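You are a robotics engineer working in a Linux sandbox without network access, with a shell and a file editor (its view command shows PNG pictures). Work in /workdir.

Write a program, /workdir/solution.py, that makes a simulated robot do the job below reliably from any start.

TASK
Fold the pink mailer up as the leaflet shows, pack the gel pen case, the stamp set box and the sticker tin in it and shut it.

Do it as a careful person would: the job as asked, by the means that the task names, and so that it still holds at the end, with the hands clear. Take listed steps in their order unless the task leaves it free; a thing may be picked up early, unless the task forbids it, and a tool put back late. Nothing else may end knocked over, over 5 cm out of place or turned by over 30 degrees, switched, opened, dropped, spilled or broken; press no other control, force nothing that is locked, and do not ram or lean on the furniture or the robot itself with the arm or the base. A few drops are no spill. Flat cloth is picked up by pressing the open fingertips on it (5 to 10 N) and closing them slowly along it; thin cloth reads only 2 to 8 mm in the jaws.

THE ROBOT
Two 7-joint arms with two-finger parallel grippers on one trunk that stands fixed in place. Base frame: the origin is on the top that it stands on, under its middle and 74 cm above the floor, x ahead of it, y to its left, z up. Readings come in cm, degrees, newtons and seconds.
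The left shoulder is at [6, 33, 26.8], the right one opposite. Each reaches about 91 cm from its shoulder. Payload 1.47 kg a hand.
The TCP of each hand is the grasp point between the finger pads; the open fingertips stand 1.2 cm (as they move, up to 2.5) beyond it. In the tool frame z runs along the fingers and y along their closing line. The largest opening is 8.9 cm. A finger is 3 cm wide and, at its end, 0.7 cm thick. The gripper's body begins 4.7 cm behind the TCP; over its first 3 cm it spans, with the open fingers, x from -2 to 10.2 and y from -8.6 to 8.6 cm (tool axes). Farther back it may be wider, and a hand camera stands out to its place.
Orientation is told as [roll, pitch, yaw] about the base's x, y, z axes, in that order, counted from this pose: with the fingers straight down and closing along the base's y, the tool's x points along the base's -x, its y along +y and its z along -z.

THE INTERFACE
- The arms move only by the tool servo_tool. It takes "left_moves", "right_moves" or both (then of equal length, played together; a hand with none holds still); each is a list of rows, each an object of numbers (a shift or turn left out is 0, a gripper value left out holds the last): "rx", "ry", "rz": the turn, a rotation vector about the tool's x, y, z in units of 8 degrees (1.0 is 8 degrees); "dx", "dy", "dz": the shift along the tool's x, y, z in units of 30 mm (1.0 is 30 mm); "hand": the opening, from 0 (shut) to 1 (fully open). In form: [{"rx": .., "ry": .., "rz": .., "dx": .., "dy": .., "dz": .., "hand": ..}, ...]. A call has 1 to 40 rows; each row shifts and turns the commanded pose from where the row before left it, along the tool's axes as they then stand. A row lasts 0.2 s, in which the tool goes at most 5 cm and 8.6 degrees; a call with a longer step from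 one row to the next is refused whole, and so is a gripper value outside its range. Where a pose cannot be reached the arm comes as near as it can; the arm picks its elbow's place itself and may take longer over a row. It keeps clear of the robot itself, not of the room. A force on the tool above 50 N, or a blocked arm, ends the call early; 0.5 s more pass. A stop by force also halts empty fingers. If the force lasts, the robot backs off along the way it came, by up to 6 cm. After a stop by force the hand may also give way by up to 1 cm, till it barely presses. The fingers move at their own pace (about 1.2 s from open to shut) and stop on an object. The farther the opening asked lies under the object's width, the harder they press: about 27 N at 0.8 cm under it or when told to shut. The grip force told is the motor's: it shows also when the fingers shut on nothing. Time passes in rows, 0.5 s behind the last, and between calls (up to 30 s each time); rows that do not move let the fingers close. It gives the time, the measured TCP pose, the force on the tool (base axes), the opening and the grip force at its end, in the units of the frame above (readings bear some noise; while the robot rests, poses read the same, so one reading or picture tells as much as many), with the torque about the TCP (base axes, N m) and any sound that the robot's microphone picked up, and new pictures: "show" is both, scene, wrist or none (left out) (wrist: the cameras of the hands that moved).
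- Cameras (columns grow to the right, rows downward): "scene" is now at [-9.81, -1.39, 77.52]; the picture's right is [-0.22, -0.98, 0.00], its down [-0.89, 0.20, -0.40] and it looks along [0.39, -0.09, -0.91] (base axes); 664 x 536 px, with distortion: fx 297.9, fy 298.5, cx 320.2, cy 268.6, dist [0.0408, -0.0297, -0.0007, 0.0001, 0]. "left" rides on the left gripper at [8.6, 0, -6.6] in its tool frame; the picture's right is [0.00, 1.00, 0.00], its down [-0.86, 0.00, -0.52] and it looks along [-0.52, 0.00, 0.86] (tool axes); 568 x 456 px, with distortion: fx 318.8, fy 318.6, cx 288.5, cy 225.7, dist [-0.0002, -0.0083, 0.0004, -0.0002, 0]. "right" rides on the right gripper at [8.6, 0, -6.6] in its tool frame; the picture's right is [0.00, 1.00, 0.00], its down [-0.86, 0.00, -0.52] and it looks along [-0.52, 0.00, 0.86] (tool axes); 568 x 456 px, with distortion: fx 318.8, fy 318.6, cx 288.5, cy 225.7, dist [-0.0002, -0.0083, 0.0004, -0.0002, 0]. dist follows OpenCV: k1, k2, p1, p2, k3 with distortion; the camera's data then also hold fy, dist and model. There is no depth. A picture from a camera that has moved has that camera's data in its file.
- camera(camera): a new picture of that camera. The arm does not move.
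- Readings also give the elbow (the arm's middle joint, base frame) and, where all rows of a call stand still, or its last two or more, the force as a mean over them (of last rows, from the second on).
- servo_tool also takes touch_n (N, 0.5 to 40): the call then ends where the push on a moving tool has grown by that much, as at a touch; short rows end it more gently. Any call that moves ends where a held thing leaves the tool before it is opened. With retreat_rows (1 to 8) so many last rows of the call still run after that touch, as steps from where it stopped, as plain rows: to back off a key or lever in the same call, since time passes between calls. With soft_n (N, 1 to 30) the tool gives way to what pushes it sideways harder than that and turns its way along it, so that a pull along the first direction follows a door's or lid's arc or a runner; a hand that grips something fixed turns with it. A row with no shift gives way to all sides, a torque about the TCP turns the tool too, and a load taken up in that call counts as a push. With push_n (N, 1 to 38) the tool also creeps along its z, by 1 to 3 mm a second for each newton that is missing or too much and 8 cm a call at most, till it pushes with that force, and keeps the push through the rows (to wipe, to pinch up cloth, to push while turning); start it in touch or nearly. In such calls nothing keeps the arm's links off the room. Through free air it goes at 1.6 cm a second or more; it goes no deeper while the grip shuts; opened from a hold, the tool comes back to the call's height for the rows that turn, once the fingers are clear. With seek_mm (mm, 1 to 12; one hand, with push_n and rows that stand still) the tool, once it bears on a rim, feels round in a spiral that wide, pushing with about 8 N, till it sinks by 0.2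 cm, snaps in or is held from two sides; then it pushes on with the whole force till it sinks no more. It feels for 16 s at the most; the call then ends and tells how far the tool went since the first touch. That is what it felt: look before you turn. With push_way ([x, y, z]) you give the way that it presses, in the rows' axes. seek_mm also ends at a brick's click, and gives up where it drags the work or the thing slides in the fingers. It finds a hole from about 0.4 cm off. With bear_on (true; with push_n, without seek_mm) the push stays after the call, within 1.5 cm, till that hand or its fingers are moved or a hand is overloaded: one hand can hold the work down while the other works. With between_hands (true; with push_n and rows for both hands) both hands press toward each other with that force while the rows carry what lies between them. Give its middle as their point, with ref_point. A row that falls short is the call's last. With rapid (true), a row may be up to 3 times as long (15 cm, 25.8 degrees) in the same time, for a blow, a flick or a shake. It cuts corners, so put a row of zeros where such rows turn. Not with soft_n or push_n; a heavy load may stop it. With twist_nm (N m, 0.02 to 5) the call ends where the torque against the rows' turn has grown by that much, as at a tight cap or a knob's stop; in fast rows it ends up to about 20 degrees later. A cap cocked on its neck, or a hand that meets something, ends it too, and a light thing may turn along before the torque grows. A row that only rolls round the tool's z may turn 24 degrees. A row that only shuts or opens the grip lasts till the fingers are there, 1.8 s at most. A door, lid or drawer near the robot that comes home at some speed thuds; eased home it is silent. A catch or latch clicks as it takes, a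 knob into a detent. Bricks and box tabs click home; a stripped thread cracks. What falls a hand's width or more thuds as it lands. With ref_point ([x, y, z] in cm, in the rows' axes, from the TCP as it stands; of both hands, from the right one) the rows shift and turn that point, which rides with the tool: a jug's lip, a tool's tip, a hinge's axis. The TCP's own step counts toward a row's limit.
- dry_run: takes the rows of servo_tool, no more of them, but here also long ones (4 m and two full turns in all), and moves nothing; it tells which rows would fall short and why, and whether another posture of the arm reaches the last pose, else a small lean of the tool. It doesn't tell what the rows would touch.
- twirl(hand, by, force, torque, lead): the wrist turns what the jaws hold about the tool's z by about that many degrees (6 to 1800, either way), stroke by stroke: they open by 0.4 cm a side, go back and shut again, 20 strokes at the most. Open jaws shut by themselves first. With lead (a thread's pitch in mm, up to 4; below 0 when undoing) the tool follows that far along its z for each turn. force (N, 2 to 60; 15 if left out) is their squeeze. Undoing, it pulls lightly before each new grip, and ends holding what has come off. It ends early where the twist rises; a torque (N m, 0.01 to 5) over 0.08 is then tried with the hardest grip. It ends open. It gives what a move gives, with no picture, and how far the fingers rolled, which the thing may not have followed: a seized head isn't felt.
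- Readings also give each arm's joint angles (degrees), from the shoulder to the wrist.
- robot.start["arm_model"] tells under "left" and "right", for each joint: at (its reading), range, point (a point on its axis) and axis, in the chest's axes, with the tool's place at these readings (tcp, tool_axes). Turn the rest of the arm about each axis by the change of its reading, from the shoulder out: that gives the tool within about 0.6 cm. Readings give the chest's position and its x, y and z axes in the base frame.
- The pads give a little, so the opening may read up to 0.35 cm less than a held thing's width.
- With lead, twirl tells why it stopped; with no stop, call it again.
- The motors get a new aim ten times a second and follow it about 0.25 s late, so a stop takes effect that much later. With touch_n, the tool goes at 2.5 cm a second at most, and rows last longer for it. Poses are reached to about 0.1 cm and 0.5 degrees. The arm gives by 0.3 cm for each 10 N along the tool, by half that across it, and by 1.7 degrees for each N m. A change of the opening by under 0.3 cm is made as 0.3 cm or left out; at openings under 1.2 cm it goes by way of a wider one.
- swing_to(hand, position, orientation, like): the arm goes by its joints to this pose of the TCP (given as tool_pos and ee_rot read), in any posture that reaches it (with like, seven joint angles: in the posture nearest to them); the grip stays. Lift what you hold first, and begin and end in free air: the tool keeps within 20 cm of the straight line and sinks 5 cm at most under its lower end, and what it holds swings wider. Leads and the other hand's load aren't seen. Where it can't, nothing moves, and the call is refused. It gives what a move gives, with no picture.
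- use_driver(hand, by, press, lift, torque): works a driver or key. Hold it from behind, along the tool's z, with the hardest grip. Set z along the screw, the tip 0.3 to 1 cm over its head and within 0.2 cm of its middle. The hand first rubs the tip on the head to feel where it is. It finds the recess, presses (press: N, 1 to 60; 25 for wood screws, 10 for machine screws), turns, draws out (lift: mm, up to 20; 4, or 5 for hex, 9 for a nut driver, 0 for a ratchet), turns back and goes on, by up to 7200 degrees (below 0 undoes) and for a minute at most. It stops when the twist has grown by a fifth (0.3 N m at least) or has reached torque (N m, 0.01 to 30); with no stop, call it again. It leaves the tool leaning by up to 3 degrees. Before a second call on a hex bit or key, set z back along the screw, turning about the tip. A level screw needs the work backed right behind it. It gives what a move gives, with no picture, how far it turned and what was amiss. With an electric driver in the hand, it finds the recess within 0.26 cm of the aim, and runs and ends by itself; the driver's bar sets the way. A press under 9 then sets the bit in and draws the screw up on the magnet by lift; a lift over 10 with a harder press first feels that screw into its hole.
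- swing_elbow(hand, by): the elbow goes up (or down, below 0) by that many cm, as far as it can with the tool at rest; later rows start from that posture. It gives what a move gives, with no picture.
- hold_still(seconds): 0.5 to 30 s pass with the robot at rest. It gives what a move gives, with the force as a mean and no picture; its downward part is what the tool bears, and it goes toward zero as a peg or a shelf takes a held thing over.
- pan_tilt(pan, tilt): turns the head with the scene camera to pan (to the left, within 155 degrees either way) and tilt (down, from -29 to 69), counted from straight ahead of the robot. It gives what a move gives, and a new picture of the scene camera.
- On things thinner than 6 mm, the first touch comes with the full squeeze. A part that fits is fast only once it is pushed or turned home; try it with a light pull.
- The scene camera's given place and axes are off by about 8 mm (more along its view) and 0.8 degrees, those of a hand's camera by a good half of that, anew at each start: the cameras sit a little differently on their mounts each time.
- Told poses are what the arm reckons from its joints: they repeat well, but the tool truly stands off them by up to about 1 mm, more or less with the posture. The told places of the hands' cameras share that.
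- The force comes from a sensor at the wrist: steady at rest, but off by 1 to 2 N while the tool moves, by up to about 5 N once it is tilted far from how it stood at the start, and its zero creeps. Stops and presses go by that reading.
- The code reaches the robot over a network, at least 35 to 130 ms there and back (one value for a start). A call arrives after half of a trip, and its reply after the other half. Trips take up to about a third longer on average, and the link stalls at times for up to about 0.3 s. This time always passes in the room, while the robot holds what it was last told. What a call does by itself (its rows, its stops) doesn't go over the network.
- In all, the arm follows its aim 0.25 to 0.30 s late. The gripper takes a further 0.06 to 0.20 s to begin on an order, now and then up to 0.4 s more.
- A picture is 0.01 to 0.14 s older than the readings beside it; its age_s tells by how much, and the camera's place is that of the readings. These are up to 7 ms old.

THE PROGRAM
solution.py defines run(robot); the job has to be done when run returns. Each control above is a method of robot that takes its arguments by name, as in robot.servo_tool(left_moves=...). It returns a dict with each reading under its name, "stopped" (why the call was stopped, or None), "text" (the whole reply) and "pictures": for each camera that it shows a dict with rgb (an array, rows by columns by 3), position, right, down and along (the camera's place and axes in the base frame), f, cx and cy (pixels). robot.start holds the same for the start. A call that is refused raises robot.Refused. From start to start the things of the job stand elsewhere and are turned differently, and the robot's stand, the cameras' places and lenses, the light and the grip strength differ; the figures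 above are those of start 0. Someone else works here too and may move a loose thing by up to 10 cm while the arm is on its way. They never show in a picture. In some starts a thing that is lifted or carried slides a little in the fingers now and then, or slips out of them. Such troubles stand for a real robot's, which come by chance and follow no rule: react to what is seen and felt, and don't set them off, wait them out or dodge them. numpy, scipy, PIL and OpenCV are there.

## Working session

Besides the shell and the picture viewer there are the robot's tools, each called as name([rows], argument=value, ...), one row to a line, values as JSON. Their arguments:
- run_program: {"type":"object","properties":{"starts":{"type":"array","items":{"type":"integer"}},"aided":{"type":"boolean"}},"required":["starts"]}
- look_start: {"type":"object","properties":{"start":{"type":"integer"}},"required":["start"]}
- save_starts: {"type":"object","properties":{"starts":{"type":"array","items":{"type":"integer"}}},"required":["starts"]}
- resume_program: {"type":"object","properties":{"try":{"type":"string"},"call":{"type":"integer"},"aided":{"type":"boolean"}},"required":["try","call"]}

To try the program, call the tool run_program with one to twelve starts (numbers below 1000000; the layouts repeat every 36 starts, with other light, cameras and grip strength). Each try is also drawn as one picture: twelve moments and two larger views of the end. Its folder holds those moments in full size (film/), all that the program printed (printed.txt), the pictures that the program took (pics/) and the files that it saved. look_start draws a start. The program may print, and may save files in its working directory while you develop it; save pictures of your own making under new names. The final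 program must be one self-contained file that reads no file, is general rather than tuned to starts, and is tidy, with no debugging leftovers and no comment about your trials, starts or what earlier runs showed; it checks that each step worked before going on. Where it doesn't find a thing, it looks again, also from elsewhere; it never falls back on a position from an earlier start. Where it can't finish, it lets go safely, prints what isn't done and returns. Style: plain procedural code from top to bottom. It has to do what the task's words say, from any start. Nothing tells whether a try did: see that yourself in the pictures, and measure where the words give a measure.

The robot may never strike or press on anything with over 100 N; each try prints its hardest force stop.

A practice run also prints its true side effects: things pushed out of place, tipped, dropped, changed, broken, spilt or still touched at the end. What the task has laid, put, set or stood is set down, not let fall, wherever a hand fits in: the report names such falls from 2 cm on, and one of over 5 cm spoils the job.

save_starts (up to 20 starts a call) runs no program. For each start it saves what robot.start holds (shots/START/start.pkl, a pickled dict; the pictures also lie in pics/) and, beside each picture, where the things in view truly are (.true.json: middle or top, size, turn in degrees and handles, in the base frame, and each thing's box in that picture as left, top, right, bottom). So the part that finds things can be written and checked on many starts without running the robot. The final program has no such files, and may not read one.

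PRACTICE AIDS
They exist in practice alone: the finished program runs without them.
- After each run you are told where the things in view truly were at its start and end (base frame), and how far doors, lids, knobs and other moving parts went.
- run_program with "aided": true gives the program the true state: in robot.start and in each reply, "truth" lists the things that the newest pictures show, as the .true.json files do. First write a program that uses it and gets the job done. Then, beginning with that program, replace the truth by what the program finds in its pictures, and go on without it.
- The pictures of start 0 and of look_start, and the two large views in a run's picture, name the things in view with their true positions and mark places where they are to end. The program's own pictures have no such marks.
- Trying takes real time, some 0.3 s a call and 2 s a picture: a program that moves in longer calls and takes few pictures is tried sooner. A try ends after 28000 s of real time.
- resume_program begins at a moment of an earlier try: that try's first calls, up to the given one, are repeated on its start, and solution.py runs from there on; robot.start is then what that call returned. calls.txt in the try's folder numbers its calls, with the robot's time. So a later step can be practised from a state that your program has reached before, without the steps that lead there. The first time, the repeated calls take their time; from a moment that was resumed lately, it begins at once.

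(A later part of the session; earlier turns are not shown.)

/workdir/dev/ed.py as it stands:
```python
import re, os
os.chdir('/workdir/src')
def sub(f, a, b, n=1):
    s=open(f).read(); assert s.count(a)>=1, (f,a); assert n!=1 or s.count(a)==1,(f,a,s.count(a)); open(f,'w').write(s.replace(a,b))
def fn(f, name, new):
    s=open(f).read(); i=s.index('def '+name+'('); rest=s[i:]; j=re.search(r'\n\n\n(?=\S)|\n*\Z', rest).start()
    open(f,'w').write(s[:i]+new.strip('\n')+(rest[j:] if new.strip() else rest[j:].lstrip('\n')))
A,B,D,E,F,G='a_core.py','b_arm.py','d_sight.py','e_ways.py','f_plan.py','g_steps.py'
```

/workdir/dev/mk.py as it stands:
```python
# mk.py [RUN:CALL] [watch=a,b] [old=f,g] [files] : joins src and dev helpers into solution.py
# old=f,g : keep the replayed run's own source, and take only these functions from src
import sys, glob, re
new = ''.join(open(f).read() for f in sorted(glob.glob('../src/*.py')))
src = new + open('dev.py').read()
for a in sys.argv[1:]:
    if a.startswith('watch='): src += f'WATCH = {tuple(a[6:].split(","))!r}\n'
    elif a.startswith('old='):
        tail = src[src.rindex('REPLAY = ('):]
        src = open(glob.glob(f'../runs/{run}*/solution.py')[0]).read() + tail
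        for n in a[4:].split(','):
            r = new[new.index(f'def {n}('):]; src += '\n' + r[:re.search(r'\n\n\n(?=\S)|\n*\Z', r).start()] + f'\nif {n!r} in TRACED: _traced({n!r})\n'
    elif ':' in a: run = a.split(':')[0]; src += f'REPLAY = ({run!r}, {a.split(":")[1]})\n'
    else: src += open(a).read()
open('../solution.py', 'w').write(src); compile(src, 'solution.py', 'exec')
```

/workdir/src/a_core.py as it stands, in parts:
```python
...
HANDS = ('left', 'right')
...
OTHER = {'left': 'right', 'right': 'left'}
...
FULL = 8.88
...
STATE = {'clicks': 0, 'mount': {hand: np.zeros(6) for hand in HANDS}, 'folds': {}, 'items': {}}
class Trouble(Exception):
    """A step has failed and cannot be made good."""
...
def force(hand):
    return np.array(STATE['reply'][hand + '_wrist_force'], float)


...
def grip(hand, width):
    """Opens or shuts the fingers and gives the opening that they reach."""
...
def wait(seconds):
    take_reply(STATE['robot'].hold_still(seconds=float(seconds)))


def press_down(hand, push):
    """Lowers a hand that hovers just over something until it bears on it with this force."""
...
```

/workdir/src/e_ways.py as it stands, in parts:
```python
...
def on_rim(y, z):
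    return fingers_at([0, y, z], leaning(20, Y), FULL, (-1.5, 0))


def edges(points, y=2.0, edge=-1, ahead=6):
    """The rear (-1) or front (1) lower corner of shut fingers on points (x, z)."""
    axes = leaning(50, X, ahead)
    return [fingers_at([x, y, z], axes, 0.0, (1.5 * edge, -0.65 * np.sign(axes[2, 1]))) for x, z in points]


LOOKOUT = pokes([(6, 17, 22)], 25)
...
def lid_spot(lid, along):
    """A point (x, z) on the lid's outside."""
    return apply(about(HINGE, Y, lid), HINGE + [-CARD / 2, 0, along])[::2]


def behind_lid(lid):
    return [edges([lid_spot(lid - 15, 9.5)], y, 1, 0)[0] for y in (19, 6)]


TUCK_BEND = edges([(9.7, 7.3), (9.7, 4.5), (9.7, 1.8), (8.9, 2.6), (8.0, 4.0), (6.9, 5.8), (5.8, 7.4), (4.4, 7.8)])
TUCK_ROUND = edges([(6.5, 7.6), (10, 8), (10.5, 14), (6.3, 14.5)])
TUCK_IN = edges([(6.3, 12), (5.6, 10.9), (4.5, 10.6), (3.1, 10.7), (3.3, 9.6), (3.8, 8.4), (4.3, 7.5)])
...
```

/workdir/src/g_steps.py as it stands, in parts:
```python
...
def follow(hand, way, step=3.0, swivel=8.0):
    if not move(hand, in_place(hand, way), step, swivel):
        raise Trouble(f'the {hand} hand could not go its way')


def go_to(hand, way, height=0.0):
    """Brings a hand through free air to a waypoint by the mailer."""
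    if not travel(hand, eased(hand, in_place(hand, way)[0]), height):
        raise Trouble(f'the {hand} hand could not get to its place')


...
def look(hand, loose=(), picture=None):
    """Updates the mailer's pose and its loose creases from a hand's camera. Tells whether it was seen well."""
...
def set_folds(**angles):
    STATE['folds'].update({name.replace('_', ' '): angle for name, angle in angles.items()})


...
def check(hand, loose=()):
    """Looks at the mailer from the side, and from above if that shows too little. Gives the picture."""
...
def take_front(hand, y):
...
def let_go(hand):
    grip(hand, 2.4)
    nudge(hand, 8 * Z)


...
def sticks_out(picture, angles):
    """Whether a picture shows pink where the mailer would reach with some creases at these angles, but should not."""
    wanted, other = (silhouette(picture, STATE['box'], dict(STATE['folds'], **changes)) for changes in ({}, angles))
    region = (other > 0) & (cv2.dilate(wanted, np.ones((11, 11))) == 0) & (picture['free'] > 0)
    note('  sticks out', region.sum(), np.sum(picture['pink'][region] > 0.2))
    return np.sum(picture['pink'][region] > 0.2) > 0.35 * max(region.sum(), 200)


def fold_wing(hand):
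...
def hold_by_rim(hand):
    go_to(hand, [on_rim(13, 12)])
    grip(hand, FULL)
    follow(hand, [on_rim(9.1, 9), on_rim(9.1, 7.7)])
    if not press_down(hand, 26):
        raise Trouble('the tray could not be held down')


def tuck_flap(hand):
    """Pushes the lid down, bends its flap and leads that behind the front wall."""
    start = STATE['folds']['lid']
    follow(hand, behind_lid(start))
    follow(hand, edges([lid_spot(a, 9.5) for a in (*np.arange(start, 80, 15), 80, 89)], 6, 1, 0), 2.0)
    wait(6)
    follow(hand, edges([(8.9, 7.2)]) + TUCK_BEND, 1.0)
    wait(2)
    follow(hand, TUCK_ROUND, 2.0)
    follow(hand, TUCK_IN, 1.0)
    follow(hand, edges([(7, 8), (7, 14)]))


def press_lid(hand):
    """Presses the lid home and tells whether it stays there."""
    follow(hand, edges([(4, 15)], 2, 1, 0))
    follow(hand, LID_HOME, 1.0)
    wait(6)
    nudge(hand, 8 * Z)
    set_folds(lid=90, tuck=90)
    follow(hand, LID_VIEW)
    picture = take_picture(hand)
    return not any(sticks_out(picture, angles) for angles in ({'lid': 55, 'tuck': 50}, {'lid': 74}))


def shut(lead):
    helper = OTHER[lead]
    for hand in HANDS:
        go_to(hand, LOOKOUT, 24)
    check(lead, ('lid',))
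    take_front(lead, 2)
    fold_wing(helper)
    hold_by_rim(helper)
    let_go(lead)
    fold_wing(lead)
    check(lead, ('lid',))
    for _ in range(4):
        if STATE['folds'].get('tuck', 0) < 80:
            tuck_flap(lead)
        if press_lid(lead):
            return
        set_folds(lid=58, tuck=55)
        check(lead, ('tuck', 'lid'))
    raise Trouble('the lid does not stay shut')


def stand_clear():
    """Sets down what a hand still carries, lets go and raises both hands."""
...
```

```bash
cd /workdir/dev; python3 - <<'E'
exec(open('/workdir/dev/ed.py').read())
sub(E,"edges([(9.7, 7.3), (9.7, 4.5), (9.7, 1.8), (8.9, 2.6), (8.0, 4.0),","edges([(9.5, 7.3), (9.4, 4.7), (8.8, 3.4), (8.2, 2.5), (7.7, 4.0),")
fn(G,'tuck_flap','''
def tuck_flap(hand):
    """Pushes the lid down, bends its flap and leads that behind the front wall. Tells whether the tray has stayed in place."""
    start = STATE['folds']['lid']
    follow(hand, behind_lid(start))
    follow(hand, edges([lid_spot(a, 9.5) for a in (*np.arange(start, 80, 15), 80, 89)], 6, 1, 0), 2.0)
    wait(6)
    follow(hand, edges([(8.9, 7.2)]) + TUCK_BEND[:-2], 1.0)
    if bearing(OTHER[hand]):
        follow(hand, TUCK_BEND[-2:], 1.0)
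        wait(2)
    follow(hand, TUCK_ROUND, 2.0)
    if bearing(OTHER[hand]):
        follow(hand, TUCK_IN, 1.0)
        follow(hand, edges([(7, 8), (7, 14)]))
    return bearing(OTHER[hand])
''')
sub(G,'''def tuck_flap(hand):''','''def bearing(hand):
    return force(hand)[2] > 9


def tuck_flap(hand):''')
sub(G,"""    return not any(sticks_out(picture""","""    return look(hand, (), picture) and not any(sticks_out(picture""")
sub(G,"""    for _ in range(4):
        if STATE['folds'].get('tuck', 0) < 80:
            tuck_flap(lead)
        if press_lid(lead):
            return
        set_folds(lid=58, tuck=55)
        check(lead, ('tuck', 'lid'))
""","""    for _ in range(4):
        if (STATE['folds'].get('tuck', 0) > 80 or tuck_flap(lead)) and press_lid(lead):
            return
        set_folds(lid=55, tuck=50)
        if not bearing(helper):
            follow(helper, [on_rim(13, 12)])
        check(lead, ('tuck', 'lid'))
        if not bearing(helper):
            hold_by_rim(helper)
""")
E
grep -n "bearing" ../src/*.py | cut -c1-120 | head -30
```

```text
../src/b_arm.py:59:    bearing = np.degrees(np.arctan2(wrist[1], wrist[0])) * np.sign(arm['axes'][0][2])
../src/b_arm.py:63:            found.append(solve_joints(hand, T, np.array([bearing, 10, 0, 90, twist, bend, roll], floa
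../src/b_arm.py:132:    """A pose as seen from the shoulder: bearing, distance, height, the camera's roll (near the give
../src/b_arm.py:134:    bearing = np.degrees(np.arctan2(y, x))
../src/b_arm.py:138:    return np.array([bearing, np.hypot(x, y), z, roll + (heading - bearing - roll + 180) % 360 - 180
../src/b_arm.py:150:    for bearing, distance, z, roll, *lean in np.linspace(*ends, count):
../src/b_arm.py:151:        axes = Rotation.from_rotvec([*lean, 0]).as_matrix() @ turn(Z, bearing + roll + 180) @ TOOL_D
../src/b_arm.py:152:        way.append(eased(hand, (pose(shoulder(hand) * [1, 1, 0] + [distance * cos(bearing), distance
../src/g_steps.py:606:def bearing(hand):
../src/g_steps.py:617:    if bearing(OTHER[hand]):
../src/g_steps.py:621:    if bearing(OTHER[hand]):
../src/g_steps.py:624:    return bearing(OTHER[hand])
../src/g_steps.py:654:        if not bearing(helper):
../src/g_steps.py:657:        if not bearing(helper):
```

```bash
cd /workdir/dev; sed -i 's/\bbearing(/pressing(/g' ../src/g_steps.py; python3 mk.py 077_start14:244 watch=tuck_flap
```

```text
(no output)
```

resume_program(try="077_start14", call=244, aided=true)

```text
start 14: the program ran to its end; ended at 707 s after 246 calls; force stops 0; side effects: none; picture: runs/079_start14/film.png
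truly, at the start (base frame, cm): pink mailer middle [37.6, 19.6, 0.2], turned 111.0 degrees; gel pen case middle [15.6, 68.0, 1.4], turned 9.0 degrees; pink mailer inside top [37.2, 19.4, 0.3], turned 111.0 degrees; stamp set box middle [16.9, 59.6, 1.5], turned 9.0 degrees; sticker tin middle [18.1, 51.2, 1.4], turned 9.0 degrees; pink mailer left outer wall middle [42.3, 7.5, 0.2], turned to 0.0 degrees (shut 90.0, open 0.0); pink mailer left wall top middle [43.7, 4.1, 0.2], turned to 0.0 degrees (shut 90.0, open 0.0); pink mailer left back ear middle [33.6, 5.3, 0.2], turned to 0.0 degrees (shut 90.0, open 0.0); pink mailer left inner wall middle [45.0, 0.7, 0.2], turned to 0.0 degrees (shut 90.0, open 0.0); pink mailer left front ear middle [50.2, 11.9, 0.2], turned to -0.0 degrees (shut 90.0, open 0.0); pink mailer left lid wing middle [24.8, 2.8, 0.2], turned to 0.0 degrees (shut 90.0, open 0.0); pink mailer back wall middle [29.1, 16.2, 0.2], turned to 0.0 degrees (shut 90.0, open 0.0); pink mailer front wall middle [46.0, 22.9, 0.2], turned to -0.0 degrees (shut 90.0, open 0.0); pink mailer lid middle [20.8, 13.0, 0.2], turned to 0.0 degrees (shut 90.0, open 0.0); order board middle [16.9, 59.6, 0.3], turned 9.0 degrees; pink mailer tuck flap middle [12.8, 9.8, 0.2], turned to -0.0 degrees (shut 90.0, open 0.0)
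truly, at the end (base frame, cm): pink mailer middle [39.5, 21.2, 0.2], turned 96.0 degrees; gel pen case middle [40.5, 21.0, 1.1], turned -84.0 degrees; stamp set box middle [40.3, 21.3, 2.8], turned -84.0 degrees; sticker tin middle [39.7, 21.2, 4.4], turned -83.0 degrees; pink mailer left lid wing middle [40.8, 13.0, 8.0], turned to 95.2 degrees (shut 90.0, open 0.0); pink mailer tuck flap middle [45.9, 21.9, 13.5], turned to 29.5 degrees (shut 90.0, open 0.0); pink mailer left wall top middle [40.6, 12.0, 6.9], turned to 86.8 degrees (shut 90.0, open 0.0); pink mailer lid middle [38.4, 21.1, 10.1], turned to 54.5 degrees (shut 90.0, open 0.0); pink mailer left inner wall middle [40.5, 12.3, 3.6], turned to 92.6 degrees (shut 90.0, open 0.0); pink mailer left outer wall middle [40.6, 11.6, 3.5], turned to 89.6 degrees (shut 90.0, open 0.0); pink mailer right lid wing middle [38.9, 29.2, 8.1], turned to 99.6 degrees (shut 90.0, open 0.0); pink mailer right wall top middle [38.5, 30.4, 6.9], turned to 81.2 degrees (shut 90.0, open 0.0); pink mailer front wall middle [45.2, 21.8, 3.5], turned to 90.7 degrees (shut 90.0, open 0.0); pink mailer back wall middle [33.8, 20.5, 3.5], turned to 90.6 degrees (shut 90.0, open 0.0); pink mailer right outer wall middle [38.4, 30.7, 3.5], turned to 89.7 degrees (shut 90.0, open 0.0); pink mailer right inner wall middle [38.5, 30.0, 3.7], turned to 98.1 degrees (shut 90.0, open 0.0)
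truly, parts that move: pink mailer left outer wall turns from 90 (shut) to 0 (open) degrees: 0 at the start, 0 to 90.4 on the way, 89.6 at the end; pink mailer left wall top turns from 90 (shut) to 0 (open) degrees: 0 at the start, 0 to 86.8 on the way, 86.8 at the end; pink mailer left back ear turns from 90 (shut) to 0 (open) degrees: 0 at the start, 0 to 0 on the way, 0 at the end; pink mailer left inner wall turns from 90 (shut) to 0 (open) degrees: 0 at the start, 0 to 92.8 on the way, 92.6 at the end; pink mailer left front ear turns from 90 (shut) to 0 (open) degrees: -0 at the start, -0 to -0 on the way, -0 at the end; pink mailer left lid wing turns from 90 (shut) to 0 (open) degrees: 0 at the start, 0 to 95.5 on the way, 95.2 at the end; pink mailer back wall turns from 90 (shut) to 0 (open) degrees: 0 at the start, 0 to 91.2 on the way, 90.6 at the end; pink mailer front wall turns from 90 (shut) to 0 (open) degrees: -0 at the start, -0 to 91.2 on the way, 90.7 at the end
Not done: shutting it; the lid does not stay shut.
```

```bash
cd /workdir/dev; grep -A45 "== tuck_flap" ../runs/079_start14/log.txt | cut -c1-190 | sed 's/ri=[0-9]*//; s/rt=[0-9]*//; s/li=[0-9]*//; s/lt=[0-9]*//' | tail -n +13; cut -c1-220 ../runs/077_start7/log.txt
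```

```text
[504s c269]   L(10.6 1.5 7.43 w0.0 F 0 0 1) R(0.2 -10.8 6.32 w9.1 F -0 -0 17) (-0.1 0.1 z0.2 y0 t0) back=91.1 front=90.3   lw=100 lid=88   tuck=3
[505s c271]   L(11.1 1.6 7.55 w0.0 F -1 -0 1) R(0.2 -10.8 6.32 w9.1 F -0 0 17) (-0.1 0.1 z0.2 y0 t0) back=91.1 front=90.3   lw=100 lid=88   tuck=3
[506s c273]   L(11.1 1.6 5.20 w0.0 F -0 0 6) R(0.2 -10.8 6.32 w9.1 F -0 0 16) (-0.1 0.1 z0.2 y0 t0) back=91.1 front=91.1   lw=100 lid=87   tuck=29
[507s c275]   L(10.7 1.6 3.98 w0.0 F 2 -0 8) R(0.2 -10.8 6.32 w9.1 F -0 -0 16) (-0.1 0.1 z0.2 y0 t0) front=91.2   lw=100 lid=87   tuck=45
[509s c277]   L(10.3 1.6 3.36 w0.0 F 4 -0 10) R(0.2 -10.8 6.31 w9.1 F -0 0 16) (-0.1 0.1 z0.2 y0 t0) front=91.2   lw=100 lid=86   tuck=53
[510s c279]   L(9.5 1.6 4.31 w0.0 F 4 -0 0) R(0.0 -10.8 6.21 w9.1 F -2 -1 16) (-0.5 0.2 z0.2 y1 t0) front=91.1   lw=100 lid=87   tuck=51
[511s c281]   L(8.6 1.6 6.02 w0.0 F 3 -0 1) R(0.0 -10.8 6.20 w9.1 F -2 -1 15) (-0.5 0.2 z0.2 y1 t0) front=91.1   lw=100 lid=88   tuck=38
[512s c282] stopped: stopped in row 2 (right hand): the held thing left the tool; the commanded pose is now the measured one
[513s c284]   L(7.4 1.6 7.74 w0.0 F 1 -1 0) R(0.0 -11.0 5.18 w8.8 F 0 -0 0) (-0.7 0.3 z0.2 y2 t0) front=90.8   lw=100 lid=84   tuck=27
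[513s c285]   L(7.4 1.6 7.74 w0.0 F 1 -1 0) R(0.0 -11.0 5.18 w8.8 F 0 -0 0) (-0.7 0.3 z0.2 y2 t0) front=90.8   lw=100 lid=84   tuck=27
[515s c287]   L(5.9 1.6 8.10 w0.0 F 0 -1 0) R(0.0 -10.9 5.19 w8.8 F 0 1 0) (-1.5 0.2 z0.2 y2 t0) front=90.8   lw=100 lid=84   tuck=26
[518s c290]   L(8.0 1.6 7.96 w0.0 F -0 -0 1) R(0.0 -11.0 5.19 w8.8 F 0 1 0) (-1.6 0.3 z0.2 y2 t0) front=90.7   lw=100 lid=81   tuck=26
[520s c292]   L(11.5 1.6 8.31 w0.0 F -0 -0 0) R(0.0 -11.0 5.19 w8.8 F 0 1 0) (-1.6 0.3 z0.2 y2 t0) back=90.8 front=90.7   lw=100 lid=54   tuck=25
[521s c294]   L(12.0 1.7 14.31 w0.0 F 0 -0 -0) R(0.0 -11.0 5.19 w8.8 F 0 1 0) (-1.6 0.3 z0.2 y2 t0) back=90.8 front=90.7   lw=100 lid=54   tuck=25
[522s c296]   L(7.9 1.6 14.79 w0.0 F 0 -0 -0) R(0.0 -11.0 5.18 w8.8 F 0 1 0) (-1.6 0.3 z0.2 y2 t0) back=90.8 front=90.7   lw=100 lid=55   tuck=25
[526s c299] look l ok 0.94 moved(-1.3 0.2 2) tuck=24 lid=57 | true (-0.3 0.0 z0.2 y-0 t0) lid=55 tuck=25  
[534s c306] == tuck_flap left
[536s c308]   L(-1.1 18.5 14.62 w0.0 F -0 -0 -0) R(0.2 -10.4 6.59 w8.9 F -6 -6 23) ? back=90.8 front=90.6   lw=100 
[538s c310]   L(-1.0 5.6 14.61 w0.0 F 0 -0 0) R(0.2 -10.3 6.59 w8.9 F -6 -6 23) ? back=90.8 front=90.6   lw=100 
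[540s c312]   L(0.6 5.6 12.70 w0.0 F 0 -0 0) R(0.2 -10.3 6.59 w8.9 F -5 -5 22) ? back=90.8 front=90.6   lw=100 
[541s c314]   L(1.7 5.7 10.53 w0.0 F -0 0 1) R(0.2 -10.3 6.59 w8.9 F -5 -5 22) ? back=90.8 front=90.6   lw=100 lid=70 
[542s c316]   L(2.1 5.7 9.20 w0.0 F -0 0 1) R(0.2 -10.3 6.59 w8.9 F -5 -6 22) ? back=90.8 front=90.6   lw=100 lid=78 
[543s c318]   L(2.3 5.7 7.71 w0.0 F -0 -0 1) R(0.2 -10.3 6.59 w8.9 F -5 -5 22) ? back=90.9 front=90.6   lw=100 lid=88 
[552s c321]   L(10.5 1.7 7.59 w0.0 F -0 0 1) R(0.3 -10.3 6.59 w9.0 F -4 -4 22) ? back=91.1 front=90.5   lw=100 lid=82 
[553s c323]   L(11.1 1.7 7.63 w0.0 F -0 -0 1) R(0.3 -10.3 6.58 w9.0 F -4 -4 22) ? back=91.1 front=90.5   lw=100 lid=80 
[555s c325]   L(11.0 1.7 5.01 w0.0 F 0 -1 1) R(0.3 -10.3 6.58 w9.0 F -4 -4 21) ? back=91.1 front=90.7   lw=100 lid=87  tuck=33
[556s c327]   L(10.6 1.7 4.06 w0.0 F 1 -0 5) R(0.3 -10.3 6.57 w9.0 F -4 -4 21) ? back=91.2 front=91.2   lw=100 lid=87  tuck=46
[557s c329]   L(10.2 1.7 3.31 w0.0 F 5 -1 8) R(0.3 -10.3 6.57 w9.0 F -4 -4 21) ? back=91.2 front=91.2   lw=100 lid=86  tuck=54
[558s c331]   L(9.5 1.8 4.35 w0.0 F 5 -0 0) R(0.3 -10.3 6.57 w9.0 F -4 -4 21) ? back=91.1 front=91.1   lw=100 lid=86  tuck=54
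[559s c333]   L(8.7 1.8 6.13 w0.0 F 3 0 1) R(0.3 -10.3 6.57 w9.0 F -4 -4 21) ? back=91.1 front=91.1   lw=100 lid=87  tuck=40
[560s c335]   L(7.4 1.6 7.63 w0.0 F 2 -0 1) R(0.3 -10.3 6.57 w9.0 F -4 -4 21) ? back=91.1 front=91.1   lw=100 lid=85  tuck=29
[562s c337]   L(6.0 1.6 8.09 w0.0 F 1 -1 1) R(0.3 -10.3 6.56 w9.0 F -4 -4 21) ? back=90.6 front=91.0   lw=100 lid=85  tuck=28
[566s c340]   L(8.2 1.6 7.95 w0.0 F 1 -1 1) R(0.3 -10.3 6.56 w9.0 F -4 -3 21) ? back=90.6 front=91.0   lw=100 lid=83  tuck=27
[567s c342]   L(11.6 1.6 8.31 w0.0 F -0 -0 0) R(0.3 -10.3 6.56 w9.0 F -4 -3 21) ? back=90.6 front=90.9   lw=100 lid=77  tuck=27
[568s c344]   L(12.1 1.7 14.32 w0.0 F 0 -0 -0) R(0.3 -10.3 6.56 w9.0 F -4 -3 21) ? back=90.6 front=90.9   lw=100  tuck=27
[570s c346]   L(7.9 1.7 14.76 w0.0 F 0 -0 -0) R(0.3 -10.3 6.56 w9.0 F -4 -3 21) ? back=90.6 front=90.9   lw=100  tuck=27
[571s c348]   L(7.9 1.6 12.30 w0.0 F 0 0 0) R(0.3 -10.3 6.56 w9.0 F -4 -3 21) ? back=90.6 front=90.9   lw=100 lid=63  tuck=27
[572s c350]   L(7.3 1.7 11.25 w0.0 F 0 -0 0) R(0.3 -10.2 6.55 w9.0 F -4 -3 21) ? back=90.6 front=90.9   lw=100 lid=68  tuck=27
[574s c352]   L(6.1 1.7 10.94 w0.0 F 1 -0 0) R(0.3 -10.2 6.55 w9.0 F -4 -3 21) ? back=90.6 front=90.8   lw=100 lid=70  tuck=27
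[575s c354]   L(4.8 1.7 11.04 w0.0 F 1 -1 1) R(0.3 -10.2 6.55 w9.0 F -4 -3 21) ? back=90.6 front=90.8   lw=100 lid=71  tuck=27
[576s c356]   L(4.9 1.7 9.88 w0.0 F 0 -0 1) R(0.3 -10.2 6.55 w9.0 F -4 -3 20) ? back=90.6 front=90.8   lw=100 lid=77  tuck=27
[577s c358]   L(5.5 1.7 8.73 w0.0 F 0 0 1) R(0.3 -10.2 6.54 w9.0 F -3 -3 20) ? back=90.7 front=90.8   lw=100 lid=83  tuck=27
[578s c360]   L(5.9 1.7 7.83 w0.0 F -0 -0 1) R(0.3 -10.2 6.54 w9.0 F -3 -3 20) ? back=90.7 front=90.8   lw=100 lid=87  tuck=27
[579s c362]   L(8.6 1.7 8.26 w0.0 F -0 0 1) R(0.3 -10.2 6.54 w9.0 F -3 -3 20) ? back=90.8 front=90.8   lw=100 lid=81  tuck=27
[581s c364]   L(8.6 1.7 14.28 w0.0 F -0 -0 0) R(0.3 -10.2 6.56 w9.0 F -3 -3 20) ? back=90.8 front=90.8   lw=100  tuck=27
[581s c364] == press_lid left
[595s c370] look l ok 0.81 moved(0.1 0.2 0) | true (-0.2 0.0 z0.2 y-0 t0) lid=55 tuck=22  
[595s c370]   sticks out 4290 2701
[598s c372] look l ok 0.91 moved(0.0 0.1 0) tuck=67 lid=57 | true (-0.2 0.1 z0.2 y-1 t0) lid=55 tuck=22  
[598s c372] == tuck_flap left
[600s c374]   L(-0.9 18.6 14.48 w0.0 F 0 -0 0) R(0.1 -10.4 6.55 w9.0 F -3 -1 19) (-0.2 0.1 z0.2 y-1 t0) back=91.0 front=90.8   lw=100  tuck=22
[602s c376]   L(-1.0 5.6 14.49 w0.0 F 0 -0 -0) R(0.1 -10.4 6.55 w9.0 F -3 -1 19) (-0.2 0.1 z0.2 y-1 t0) back=91.0 front=90.8   lw=100  tuck=22
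[603s c378]   L(0.7 5.6 12.59 w0.0 F 0 -0 0) R(0.1 -10.4 6.55 w9.0 F -3 -1 19) (-0.2 0.1 z0.2 y0 t0) front=90.8   lw=100  tuck=22
[604s c380]   L(1.7 5.6 10.44 w0.0 F -1 -0 1) R(0.1 -10.4 6.55 w9.0 F -3 -1 19) (-0.2 0.1 z0.2 y0 t0) front=90.8   lw=100 lid=70  tuck=22
[605s c382]   L(2.2 5.6 9.12 w0.0 F 0 -0 1) R(0.1 -10.4 6.55 w9.0 F -3 -1 19) (-0.2 0.1 z0.2 y0 t0) front=90.8   lw=100 lid=79  tuck=22
[606s c384]   L(2.3 5.7 7.69 w0.0 F -0 -1 2) R(0.1 -10.4 6.55 w9.0 F -3 -1 19) (-0.2 0.1 z0.2 y0 t0) front=90.8   lw=100 lid=88  tuck=22
[616s c387]   L(10.6 1.6 7.49 w0.0 F -0 -0 1) R(0.1 -10.4 6.52 w9.0 F -2 -1 19) (-0.2 0.1 z0.2 y-1 t0) back=91.1 front=90.6   lw=100 lid=81  tuck=26
[617s c389]   L(11.1 1.6 7.49 w0.0 F -0 -0 1) R(0.1 -10.4 6.52 w9.0 F -2 -1 19) (-0.2 0.1 z0.2 y-1 t0) back=91.1 front=90.6   lw=100 lid=80  tuck=26
[618s c391]   L(11.1 1.6 4.97 w0.0 F 0 -1 1) R(0.1 -10.4 6.52 w9.0 F -2 -1 18) (-0.2 0.1 z0.2 y-1 t0) back=91.1 front=90.8   lw=100 lid=87  tuck=33
[619s c393]   L(10.6 1.6 3.90 w0.0 F 1 -1 5) R(0.1 -10.4 6.52 w9.0 F -2 -1 19) (-0.2 0.1 z0.2 y-1 t0) back=91.2 front=91.2   lw=100 lid=87  tuck=47
[620s c395]   L(10.3 1.7 3.28 w0.0 F 4 -1 10) R(0.1 -10.4 6.52 w9.0 F -2 -1 19) (-0.2 0.1 z0.2 y-1 t0) back=91.2 front=91.2   lw=100 lid=86  tuck=54
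[622s c397]   L(9.6 1.7 4.28 w0.0 F 4 -1 1) R(0.1 -10.4 6.51 w9.1 F -3 -1 19) (-0.3 0.1 z0.2 y0 t0) back=90.7 front=91.1   lw=100 lid=86  tuck=54
[623s c399]   L(8.7 1.7 6.05 w0.0 F 3 0 1) R(0.1 -10.4 6.50 w9.1 F -2 -1 18) (-0.3 0.1 z0.2 y0 t0) back=90.6 front=91.1   lw=100 lid=87  tuck=40
[624s c401]   L(7.4 1.6 7.59 w0.0 F 2 0 1) R(0.1 -10.4 6.49 w9.1 F -3 -1 18) (-0.3 0.1 z0.2 y0 t0) back=90.6 front=91.1   lw=100 lid=85  tuck=30
[625s c403]   L(6.0 1.6 8.05 w0.0 F 1 -0 1) R(0.1 -10.4 6.49 w9.1 F -3 -1 18) (-0.3 0.1 z0.2 y0 t0) front=91.0   lw=100 lid=86  tuck=28
[629s c406]   L(8.2 1.6 7.83 w0.0 F -0 0 1) R(0.1 -10.4 6.48 w9.1 F -3 -1 17) (-0.3 0.1 z0.2 y0 t0) back=91.0 front=90.9   lw=100 lid=83  tuck=28
[630s c408]   L(11.6 1.6 8.23 w0.0 F -0 -0 1) R(0.1 -10.4 6.48 w9.1 F -3 -1 18) (-0.3 0.1 z0.2 y0 t0) back=91.0 front=90.9   lw=100 lid=76  tuck=28
[632s c410]   L(12.2 1.6 14.21 w0.0 F -0 -0 0) R(0.1 -10.4 6.48 w9.1 F -2 -1 18) (-0.3 0.1 z0.2 y0 t0) back=91.0 front=90.9   lw=100  tuck=28
[633s c412]   L(7.9 1.6 14.67 w0.0 F -0 -0 0) R(0.1 -10.4 6.48 w9.1 F -2 -1 18) (-0.3 0.1 z0.2 y0 t0) back=90.9 front=90.8   lw=100  tuck=28
[635s c414]   L(7.9 1.6 12.19 w0.0 F 0 -0 1) R(0.1 -10.4 6.48 w9.1 F -2 -1 18) (-0.3 0.1 z0.2 y0 t0) back=90.9 front=90.8   lw=100 lid=63  tuck=28
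[636s c416]   L(7.3 1.6 11.12 w0.0 F 0 0 1) R(0.1 -10.4 6.47 w9.1 F -2 -1 18) (-0.3 0.1 z0.2 y0 t0) back=90.9 front=90.8   lw=100 lid=68  tuck=28
[637s c418]   L(6.2 1.6 10.83 w0.0 F 1 0 1) R(0.1 -10.4 6.47 w9.1 F -2 -1 17) (-0.3 0.1 z0.2 y0 t0) back=90.9 front=90.8   lw=100 lid=70  tuck=28
[638s c420]   L(4.8 1.6 10.90 w0.0 F 1 -0 1) R(0.1 -10.4 6.46 w9.1 F -2 -1 17) (-0.3 0.1 z0.2 y0 t0) back=90.9 front=90.8   lw=100 lid=71  tuck=28
[640s c422]   L(5.0 1.6 9.83 w0.0 F -0 -0 1) R(0.1 -10.4 6.47 w9.1 F -2 -1 17) (-0.3 0.1 z0.2 y0 t0) back=90.9 front=90.8   lw=100 lid=77  tuck=28
[641s c424]   L(5.5 1.6 8.61 w0.0 F -0 -0 1) R(0.1 -10.4 6.47 w9.1 F -2 -1 17) (-0.3 0.1 z0.2 y0 t0) front=90.8   lw=100 lid=83  tuck=28
[642s c426]   L(6.0 1.6 7.74 w0.0 F -0 0 1) R(0.1 -10.4 6.47 w9.1 F -2 -1 17) (-0.3 0.1 z0.2 y0 t0) front=90.8   lw=100 lid=87  tuck=28
[643s c428]   L(8.7 1.7 8.23 w0.0 F -0 -0 1) R(0.1 -10.5 6.46 w9.1 F -2 -1 17) (-0.3 0.1 z0.2 y0 t0) back=91.1 front=90.8   lw=100 lid=80  tuck=28
[644s c430]   L(8.7 1.6 14.28 w0.0 F 0 -0 0) R(0.1 -10.5 6.46 w9.1 F -2 -1 17) (-0.3 0.1 z0.2 y0 t0) back=91.1 front=90.8   lw=100  tuck=28
[644s c430] == press_lid left
[658s c436] look l ok 0.85 moved(-0.1 0.1 0) | true (-0.2 0.0 z0.2 y0 t0) lid=55 tuck=22  
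[658s c436]   sticks out 4182 2566
[660s c438] look l ok 0.91 moved(0.1 0.0 0) tuck=67 lid=57 | true (-0.2 0.0 z0.2 y-0 t0) lid=55 tuck=22  
[660s c438] == tuck_flap left
[662s c440]   L(-0.9 18.6 14.41 w0.0 F 0 -0 0) R(0.0 -10.5 6.44 w9.1 F -2 -1 17) (-0.2 0.0 z0.2 y-0 t0) back=91.0 front=90.9   lw=100  tuck=22
[664s c442]   L(-0.9 5.7 14.42 w0.0 F -0 -0 0) R(0.0 -10.5 6.44 w9.1 F -2 -0 17) (-0.2 0.0 z0.2 y-0 t0) back=91.0 front=90.9   lw=100  tuck=22
[665s c444]   L(0.7 5.7 12.50 w0.0 F -0 -0 0) R(0.0 -10.5 6.44 w9.1 F -2 -0 17) (-0.2 0.1 z0.2 y-0 t0) front=90.8   lw=100  tuck=22
[667s c446]   L(1.8 5.7 10.34 w0.0 F -0 0 1) R(0.0 -10.5 6.44 w9.1 F -1 -0 16) (-0.2 0.1 z0.2 y-0 t0) front=90.8   lw=100 lid=71  tuck=22
[668s c448]   L(2.2 5.7 9.09 w0.0 F -0 1 1) R(0.0 -10.5 6.43 w9.1 F -1 -0 16) (-0.2 0.1 z0.2 y-0 t0) front=90.8   lw=100 lid=79  tuck=22
[669s c450]   L(2.3 5.6 7.66 w0.0 F -1 1 5) R(0.0 -10.5 6.43 w9.1 F -1 -0 16) (-0.2 0.1 z0.2 y-0 t0) front=90.8   lw=100 lid=88  tuck=22
[678s c452] stopped: stopped in row 9 (right hand): the held thing left the tool; the commanded pose is now the measured one
[679s c454]   L(9.6 2.0 7.50 w0.0 F 0 0 1) R(0.3 -10.7 6.12 w9.0 F 3 -0 12) (0.7 0.4 z0.2 y-5 t0) front=90.6   lw=100 lid=85  tuck=24
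[680s c456]   L(10.4 1.5 7.58 w0.0 F -0 0 1) R(0.3 -10.7 6.12 w9.0 F 3 -1 12) (0.7 0.4 z0.2 y-5 t0) front=90.6   lw=100 lid=83  tuck=25
[680s c457]   L(10.4 1.5 7.58 w0.0 F -0 0 1) R(0.3 -10.7 6.12 w9.0 F 3 -1 12) (0.7 0.4 z0.2 y-5 t0) front=90.6   lw=100 lid=83  tuck=26
[681s c459]   L(11.0 1.5 7.66 w0.0 F 0 0 1) R(0.3 -10.7 6.12 w9.0 F 3 -1 12) (0.7 0.4 z0.2 y-5 t0) front=90.6   lw=100 lid=81  tuck=26
[683s c461]   L(11.0 1.6 5.18 w0.0 F 0 -1 3) R(0.3 -10.7 6.12 w9.0 F 3 -1 12) (0.7 0.4 z0.2 y-6 t0) front=91.1   lw=100 lid=87  tuck=40
[684s c463]   L(10.8 1.6 4.28 w0.0 F 4 -1 11) R(0.3 -10.7 6.12 w9.0 F 3 -1 12) (0.7 0.4 z0.2 y-6 t0) front=91.2   lw=100 lid=86  tuck=52
[685s c465]   L(10.6 1.6 3.92 w0.0 F 8 -2 18) R(0.3 -10.7 6.12 w9.0 F 3 -1 12) (0.7 0.4 z0.2 y-6 t0) front=91.2   lw=100 lid=86  tuck=57
[686s c467]   L(9.4 1.7 4.30 w0.0 F 4 0 1) R(0.0 -10.7 5.92 w9.0 F 1 -1 10) (-0.5 0.4 z0.2 y-2 t0) back=90.7 front=91.1   lw=100 lid=86  tuck=55
[687s c469]   L(8.4 1.6 6.02 w0.0 F 1 0 0) R(-0.3 -10.7 5.09 w8.8 F 0 1 0) (-1.6 0.5 z0.2 y-1 t0) back=90.5 front=90.9   lw=100 lid=86  tuck=35
[688s c471]   L(8.0 1.6 7.83 w0.0 F 1 -0 0) R(-0.3 -10.8 5.08 w8.8 F 0 1 1) (-1.7 0.5 z0.2 y-1 t0) back=90.5 front=90.9   lw=100 lid=80  tuck=34
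[690s c473]   L(11.5 1.6 8.27 w0.0 F -0 -0 0) R(-0.3 -10.8 5.09 w8.8 F 0 1 0) (-1.7 0.5 z0.2 y-1 t0) back=90.6 front=90.8   lw=100  tuck=30
[691s c475]   L(12.0 1.6 14.33 w0.0 F -0 -0 0) R(-0.4 -10.8 5.09 w8.8 F 1 1 0) (-1.7 0.5 z0.2 y-1 t0) back=90.6 front=90.8   lw=100  tuck=30
[692s c477]   L(7.9 1.6 14.70 w0.0 F 0 -0 0) R(-0.4 -10.7 5.08 w8.8 F 0 1 0) (-1.7 0.5 z0.2 y-1 t0) back=90.6 front=90.8   lw=100  tuck=30
[696s c480] look l ok 0.95 moved(-1.4 0.4 -1) tuck=28 lid=56 | true (-0.3 0.1 z0.2 y-0 t0) lid=54 tuck=30  
[704s c488] TROUBLE the lid does not stay shut
[11s c5] survey [0.45, 0.5, 0.48]
[18s c9] survey [0.45, 0.5, 0.48]
[18s c9] == drag
[18s c9] lead right 3 [array([ 37., -55.,  14.])] None
[33s c13] look r ok 0.98 moved(0.0 -0.6 -0) | true (0.2 0.5 z0.2 y0 t0)
[37s c15] look r ok 0.94 moved(-0.1 0.6 0) | true (0.4 -0.1 z0.2 y-0 t0)
[40s c16] short: left 9.5 [ 51.3  52.3  37.1  54.8 -33.7  49.4  36.1] ['left hand out of reach, approached as far as the arm can: row 10 (row 10: the arm would meet the other arm; short by 0.8 cm and 6.0 degrees)', "left
[40s c17] swing refused left it found no way there; nothing moved
[43s c19] look l ok 0.95 moved(0.6 0.2 0) | true (-0.2 -0.3 z0.2 y-0 t0)
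[43s c19] calibrated 3 0.95 {'left': array([ 0.3,  0. , -0. , -0.3, -0.1,  0. ]), 'right': array([ 0.2, -0.3,  0.2,  0.2, -0.1,  0. ])}
[43s c19] == raise_front right
[50s c22] look r ok 0.93 moved(0.0 -0.0 0) | true (-0.1 0.1 z0.2 y-0 t0)
[58s c29] short: left 2.7 [ 68.2  76.7   3.9  52.2 -30.8   2.  117.1] ["left joints allow a turn about the tool's z of: [310.0, -110.0]"]
[61s c31] short: left 2.6 [ 65.3  65.5   9.5  59.6 -34.    8.4 116.5] ["left joints allow a turn about the tool's z of: [300.0, -110.0]"]
[63s c33] == drag
[63s c33] lead right 3 [array([ 37., -55.,  14.])] None
[73s c37] look r ok 0.96 moved(-0.1 -0.1 -0) | true (-0.1 0.1 z0.2 y0 t0)
[76s c39] look r ok 0.94 moved(0.0 0.0 0) | true (-0.1 0.1 z0.2 y-0 t0)
[79s c40] short: left 12.2 [ 51.   51.9  35.3  54.6 -30.7  49.7  41.6] ['left hand out of reach, approached as far as the arm can: row 9 (row 9: the arm would meet the other arm; short by 0.9 cm and 7.0 degrees)', "left 
[79s c41] swing refused left it found no way there; nothing moved
[82s c43] look l ok 0.95 moved(-0.0 -0.0 -0) | true (-0.0 0.1 z0.2 y-0 t0)
[82s c43] calibrated 3 0.95 {'left': array([ 0.3,  0. , -0. , -0.3, -0.1,  0. ]), 'right': array([ 0.3, -0.3,  0.2,  0.2, -0. ,  0. ])}
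[82s c43] == raise_front right
[89s c46] look r ok 0.92 moved(0.0 0.0 0) | true (-0.1 0.1 z0.2 y-0 t0)
[98s c53] short: left 2.8 [72.9 86.9 -0.5 24.9 -2.2 31.7 94.1] ["left joints allow a turn about the tool's z of: [270.0, -80.0]"]
[103s c57] == drag
[103s c57] lead right 3 [array([ 37., -55.,  14.])] None
[113s c61] look r ok 0.98 moved(0.0 -0.2 -0) | true (-0.1 0.1 z0.2 y0 t0)
[117s c63] look r ok 0.93 moved(-0.1 0.0 0) | true (0.0 0.1 z0.2 y-0 t0)
[119s c64] short: left 12.5 [62.4 49.9 12.6 54.7 -8.7 46.5 32.3] ['left hand out of reach, approached as far as the arm can: row 9 (row 9: the arm would meet the other arm; short by 0.7 cm and 6.0 degrees)', "left joints
[119s c65] swing refused left it found no way there; nothing moved
[122s c67] look l ok 0.95 moved(0.0 -0.0 -0) | true (-0.0 0.1 z0.2 y-0 t0)
[122s c67] calibrated 3 0.95 {'left': array([ 0.2,  0. , -0. , -0.3, -0.1,  0. ]), 'right': array([ 0.2, -0.3,  0.2,  0.3, -0. ,  0. ])}
[122s c67] == raise_front right
[130s c70] look r ok 0.93 moved(0.1 -0.0 0) | true (-0.1 0.0 z0.2 y-0 t0)
[131s c71] short: left 3.1 [73.5 91.7 -4.2 19.2  2.2 19.5 92.8] ['left hand out of reach, approached as far as the arm can: row 3 (row 3: the arm is stretched; short by 1.0 cm and 1.0 degrees)', "left joints allow a turn
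[136s c74] == drag
[136s c74] lead right 3 [array([ 37., -56.,  14.])] None
[145s c78] look r ok 0.98 moved(-0.1 -0.0 -0) | true (-0.0 0.1 z0.2 y0 t0)
[149s c80] look r ok 0.95 moved(0.1 0.1 0) | true (-0.1 -0.0 z0.2 y-0 t0)
[151s c81] short: left 13.5 [62.9 47.9 10.6 55.1 -6.6 47.2 36.6] ['left hand out of reach, approached as far as the arm can: row 8 (row 8: the arm would meet the other arm; short by 0.4 cm and 3.0 degrees)', "left joints
[151s c82] swing refused left it found no way there; nothing moved
[153s c84] look l ok 0.96 moved(-0.0 0.0 -0) | true (-0.1 -0.0 z0.2 y-0 t0)
[153s c84] calibrated 3 0.96 {'left': array([ 0.3,  0. , -0. , -0.3, -0.1,  0. ]), 'right': array([ 0.3, -0.3,  0.2,  0.2, -0.1, -0. ])}
[153s c84] == raise_front right
[160s c87] look r ok 0.93 moved(0.0 0.0 0) | true (-0.1 0.0 z0.2 y-0 t0)
[162s c88] short: left 3.6 [ 80.7  82.2 -19.6  28.5  -1.5  37.3 128.2] ['left hand out of reach, approached as far as the arm can: row 3 (row 3: the arm is stretched; short by 1.0 cm and 1.0 degrees)', "left joints allow
[166s c91] == drag
[166s c91] lead right 3 [array([ 37., -56.,  14.])] None
[175s c95] look r ok 0.97 moved(0.1 -0.1 -1) | true (-0.1 0.1 z0.2 y0 t0)
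[179s c96] untwist right [  96.  -53. -109.   64.  -31.  102.  -37.] [-51.  19.   1.  65.  15.  95. -59.]
[186s c100] look r ok 0.92 moved(-0.1 0.1 0) | true (-0.0 0.0 z0.2 y-0 t0)
[190s c102] look l ok 0.99 moved(0.0 0.1 0) | true (-0.0 -0.1 z0.2 y-0 t0)
[193s c104] look l ok 0.95 moved(0.0 -0.1 -0) | true (-0.0 0.0 z0.2 y-0 t0)
[193s c104] calibrated 4 0.96 {'left': array([ 0.2,  0. , -0.1, -0.3, -0. ,  0.1]), 'right': array([ 0.3, -0.3,  0.3,  0.3, -0.2,  0.1])}
[193s c104] == raise_front right
[200s c107] look r ok 0.93 moved(-0.0 -0.2 0) | true (-0.1 0.1 z0.2 y-0 t0)
[202s c108] short: left 6.1 [ 81.2  91.  -35.3  20.8   3.6  23.4 135.3] ['left hand out of reach, approached as far as the arm can: row 2 (row 2: the arm is stretched; short by 1.0 cm and 2.0 degrees)', "left joints allo
[205s c111] == drag
[205s c111] lead right 3 [array([ 37., -56.,  14.])] None
[210s c112] short: right 10.0 [-15.1  26.4 -36.8  83.7  23.   88.1 -41.8] ['right hand out of reach, approached as far as the arm can: row 10 (row 10: the arm would meet the other arm; short by 0.7 cm and 4.0 degrees)', 
[210s c113] swing refused right it found no way there; nothing moved
[211s c114] short: left 24.8 [ 87.3  71.  -30.8  45.7   2.2  16.4 128.5] ['left hand out of reach, approached as far as the arm can: row 2 (row 2: the arm would meet the other arm; short by 2.8 cm and 7.0 degrees)', "lef
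[218s c118] look r ok 0.98 moved(-0.0 0.1 -0) | true (-0.0 0.0 z0.2 y0 t0)
[221s c120] look r ok 0.94 moved(0.1 0.0 0) | true (-0.1 -0.0 z0.2 y0 t0)
[224s c121] short: left 8.9 [64.1 49.2 11.1 53.6 -7.8 46.1 23.9] ['left hand out of reach, approached as far as the arm can: row 10 (row 10: the arm would meet the other arm; short by 0.5 cm and 4.0 degrees)', "left join
[224s c122] swing refused left it found no way there; nothing moved
[226s c124] look l ok 0.94 moved(-0.0 -0.0 -0) | true (-0.1 0.0 z0.2 y0 t0)
[226s c124] calibrated 3 0.95 {'left': array([ 0.3,  0. ,  0. , -0.3, -0.1, -0. ]), 'right': array([ 0.3, -0.3,  0.3,  0.2, -0.1, -0. ])}
[226s c124] == raise_front right
[234s c127] look r ok 0.91 moved(0.0 0.0 0) | true (-0.1 0.0 z0.2 y-0 t0)
[241s c134] short: left 2.5 [ 88.5  84.1 -34.5  41.4  -2.8  19.  142.7] ["left joints allow a turn about the tool's z of: [340.0, -40.0]"]
[241s c135] look r ok 0.92 moved(-0.2 -0.5 -0) | true (-0.1 0.1 z0.2 y0 t0)
[264s c148] TROUBLE the front wall could not be raised
[265s c149] short: left 11.0 [ 90.9  69.  -31.9  51.5  -2.5  23.8 135.2] ['left hand out of reach, approached as far as the arm can: row 2 (row 2: the arm would meet the other arm; short by 2.8 cm and 0.0 degrees)', "lef
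```

```bash
cd /workdir/dev; python3 - <<'E'
exec(open('/workdir/dev/ed.py').read())
sub(E,"edges([(9.5, 7.3), (9.4, 4.7), (8.8, 3.4), (8.2, 2.5), (7.7, 4.0),","edges([(9.5, 7.3), (9.45, 4.5), (9.35, 1.7), (8.75, 2.6), (7.9, 4.0),")
fn(G,'hold_by_rim','''
def hold_by_rim(hand, push):
    go_to(hand, [on_rim(13, 12)])
    grip(hand, FULL)
    follow(hand, [on_rim(9.1, 9), on_rim(9.1, 7.7)])
    if not press_down(hand, push):
        raise Trouble('the tray could not be held down')
''')
fn(G,'shut','''
def shut(lead):
    helper = OTHER[lead]
    for hand in HANDS:
        go_to(hand, LOOKOUT, 24)
    check(lead, ('lid',))
    take_front(lead, 2)
    fold_wing(helper)
    hold_by_rim(helper, 26)
    let_go(lead)
    fold_wing(lead)
    loose = ('lid',)
    for _ in range(4):
        follow(helper, [on_rim(9.6, 9), on_rim(13, 12)])
        check(lead, loose)
        hold_by_rim(helper, 33)
        if (STATE['folds'].get('tuck', 0) > 80 or tuck_flap(lead)) and press_lid(lead):
            return
        set_folds(lid=55, tuck=40)
        loose = ('tuck', 'lid')
    raise Trouble('the lid does not stay shut')
''')
E
grep -n "c24[0-4]" ../runs/077_start14/log.txt; python3 mk.py 077_start14:242 watch=tuck_flap
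```

```text
100:[451s c242]   sticks out 1507 0
101:[453s c244] look l ok 0.96 moved(0.3 0.2 -1) lid=-22 | true (-0.2 0.1 z0.2 y0 t0) lid=-18 lt=82
102:[453s c244] == tuck_flap left
```

resume_program(try="077_start14", call=242, aided=true)

```text
start 14: the program ran to its end; ended at 560 s after 89 calls; force stops 0; side effects: none; picture: runs/080_start14/film.png
truly, at the start (base frame, cm): pink mailer middle [37.6, 19.6, 0.2], turned 111.0 degrees; gel pen case middle [15.6, 68.0, 1.4], turned 9.0 degrees; pink mailer inside top [37.2, 19.4, 0.3], turned 111.0 degrees; stamp set box middle [16.9, 59.6, 1.5], turned 9.0 degrees; sticker tin middle [18.1, 51.2, 1.4], turned 9.0 degrees; pink mailer left outer wall middle [42.3, 7.5, 0.2], turned to 0.0 degrees (shut 90.0, open 0.0); pink mailer left wall top middle [43.7, 4.1, 0.2], turned to 0.0 degrees (shut 90.0, open 0.0); pink mailer left back ear middle [33.6, 5.3, 0.2], turned to 0.0 degrees (shut 90.0, open 0.0); pink mailer left inner wall middle [45.0, 0.7, 0.2], turned to 0.0 degrees (shut 90.0, open 0.0); pink mailer left front ear middle [50.2, 11.9, 0.2], turned to -0.0 degrees (shut 90.0, open 0.0); pink mailer left lid wing middle [24.8, 2.8, 0.2], turned to 0.0 degrees (shut 90.0, open 0.0); pink mailer back wall middle [29.1, 16.2, 0.2], turned to 0.0 degrees (shut 90.0, open 0.0); pink mailer front wall middle [46.0, 22.9, 0.2], turned to -0.0 degrees (shut 90.0, open 0.0); pink mailer lid middle [20.8, 13.0, 0.2], turned to 0.0 degrees (shut 90.0, open 0.0); order board middle [16.9, 59.6, 0.3], turned 9.0 degrees; pink mailer tuck flap middle [12.8, 9.8, 0.2], turned to -0.0 degrees (shut 90.0, open 0.0)
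truly, at the end (base frame, cm): pink mailer left wall top middle [43.1, 11.5, 6.9], turned to 86.9 degrees (shut 90.0, open 0.0); pink mailer left lid wing middle [42.8, 12.6, 4.3], turned to 95.3 degrees (shut 90.0, open 0.0); pink mailer lid middle [42.2, 20.8, 6.7], turned to 91.4 degrees (shut 90.0, open 0.0); pink mailer left inner wall middle [43.1, 11.9, 3.6], turned to 92.5 degrees (shut 90.0, open 0.0); pink mailer left outer wall middle [43.1, 11.2, 3.5], turned to 89.6 degrees (shut 90.0, open 0.0); pink mailer right wall top middle [41.7, 30.0, 6.9], turned to 81.7 degrees (shut 90.0, open 0.0); pink mailer tuck flap middle [47.8, 21.2, 3.6], turned to 88.2 degrees (shut 90.0, open 0.0); pink mailer front wall middle [48.1, 21.2, 3.5], turned to 90.3 degrees (shut 90.0, open 0.0); pink mailer back wall middle [36.7, 20.4, 3.5], turned to 89.7 degrees (shut 90.0, open 0.0); pink mailer right outer wall middle [41.7, 30.4, 3.5], turned to 89.6 degrees (shut 90.0, open 0.0); pink mailer right inner wall middle [41.7, 29.7, 3.7], turned to 97.6 degrees (shut 90.0, open 0.0); pink mailer right lid wing middle [41.6, 28.8, 4.3], turned to 99.8 degrees (shut 90.0, open 0.0); order board middle [16.9, 59.6, 0.3], turned 9.0 degrees
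truly, parts that move: pink mailer left outer wall turns from 90 (shut) to 0 (open) degrees: 0 at the start, -0.6 to 90.4 on the way, 89.6 at the end; pink mailer left wall top turns from 90 (shut) to 0 (open) degrees: 0 at the start, 0 to 87.2 on the way, 86.9 at the end; pink mailer left back ear turns from 90 (shut) to 0 (open) degrees: 0 at the start, 0 to 159.8 on the way, 89.5 at the end; pink mailer left inner wall turns from 90 (shut) to 0 (open) degrees: 0 at the start, 0 to 106.3 on the way, 92.5 at the end; pink mailer left front ear turns from 90 (shut) to 0 (open) degrees: -0 at the start, -0 to 164.1 on the way, 89.5 at the end; pink mailer left lid wing turns from 90 (shut) to 0 (open) degrees: 0 at the start, 0 to 164.9 on the way, 95.3 at the end; pink mailer back wall turns from 90 (shut) to 0 (open) degrees: 0 at the start, 0 to 137.1 on the way, 89.7 at the end; pink mailer front wall turns from 90 (shut) to 0 (open) degrees: -0 at the start, -43.3 to 91.1 on the way, 90.3 at the end
Done: the mailer is folded, packed and shut.
```

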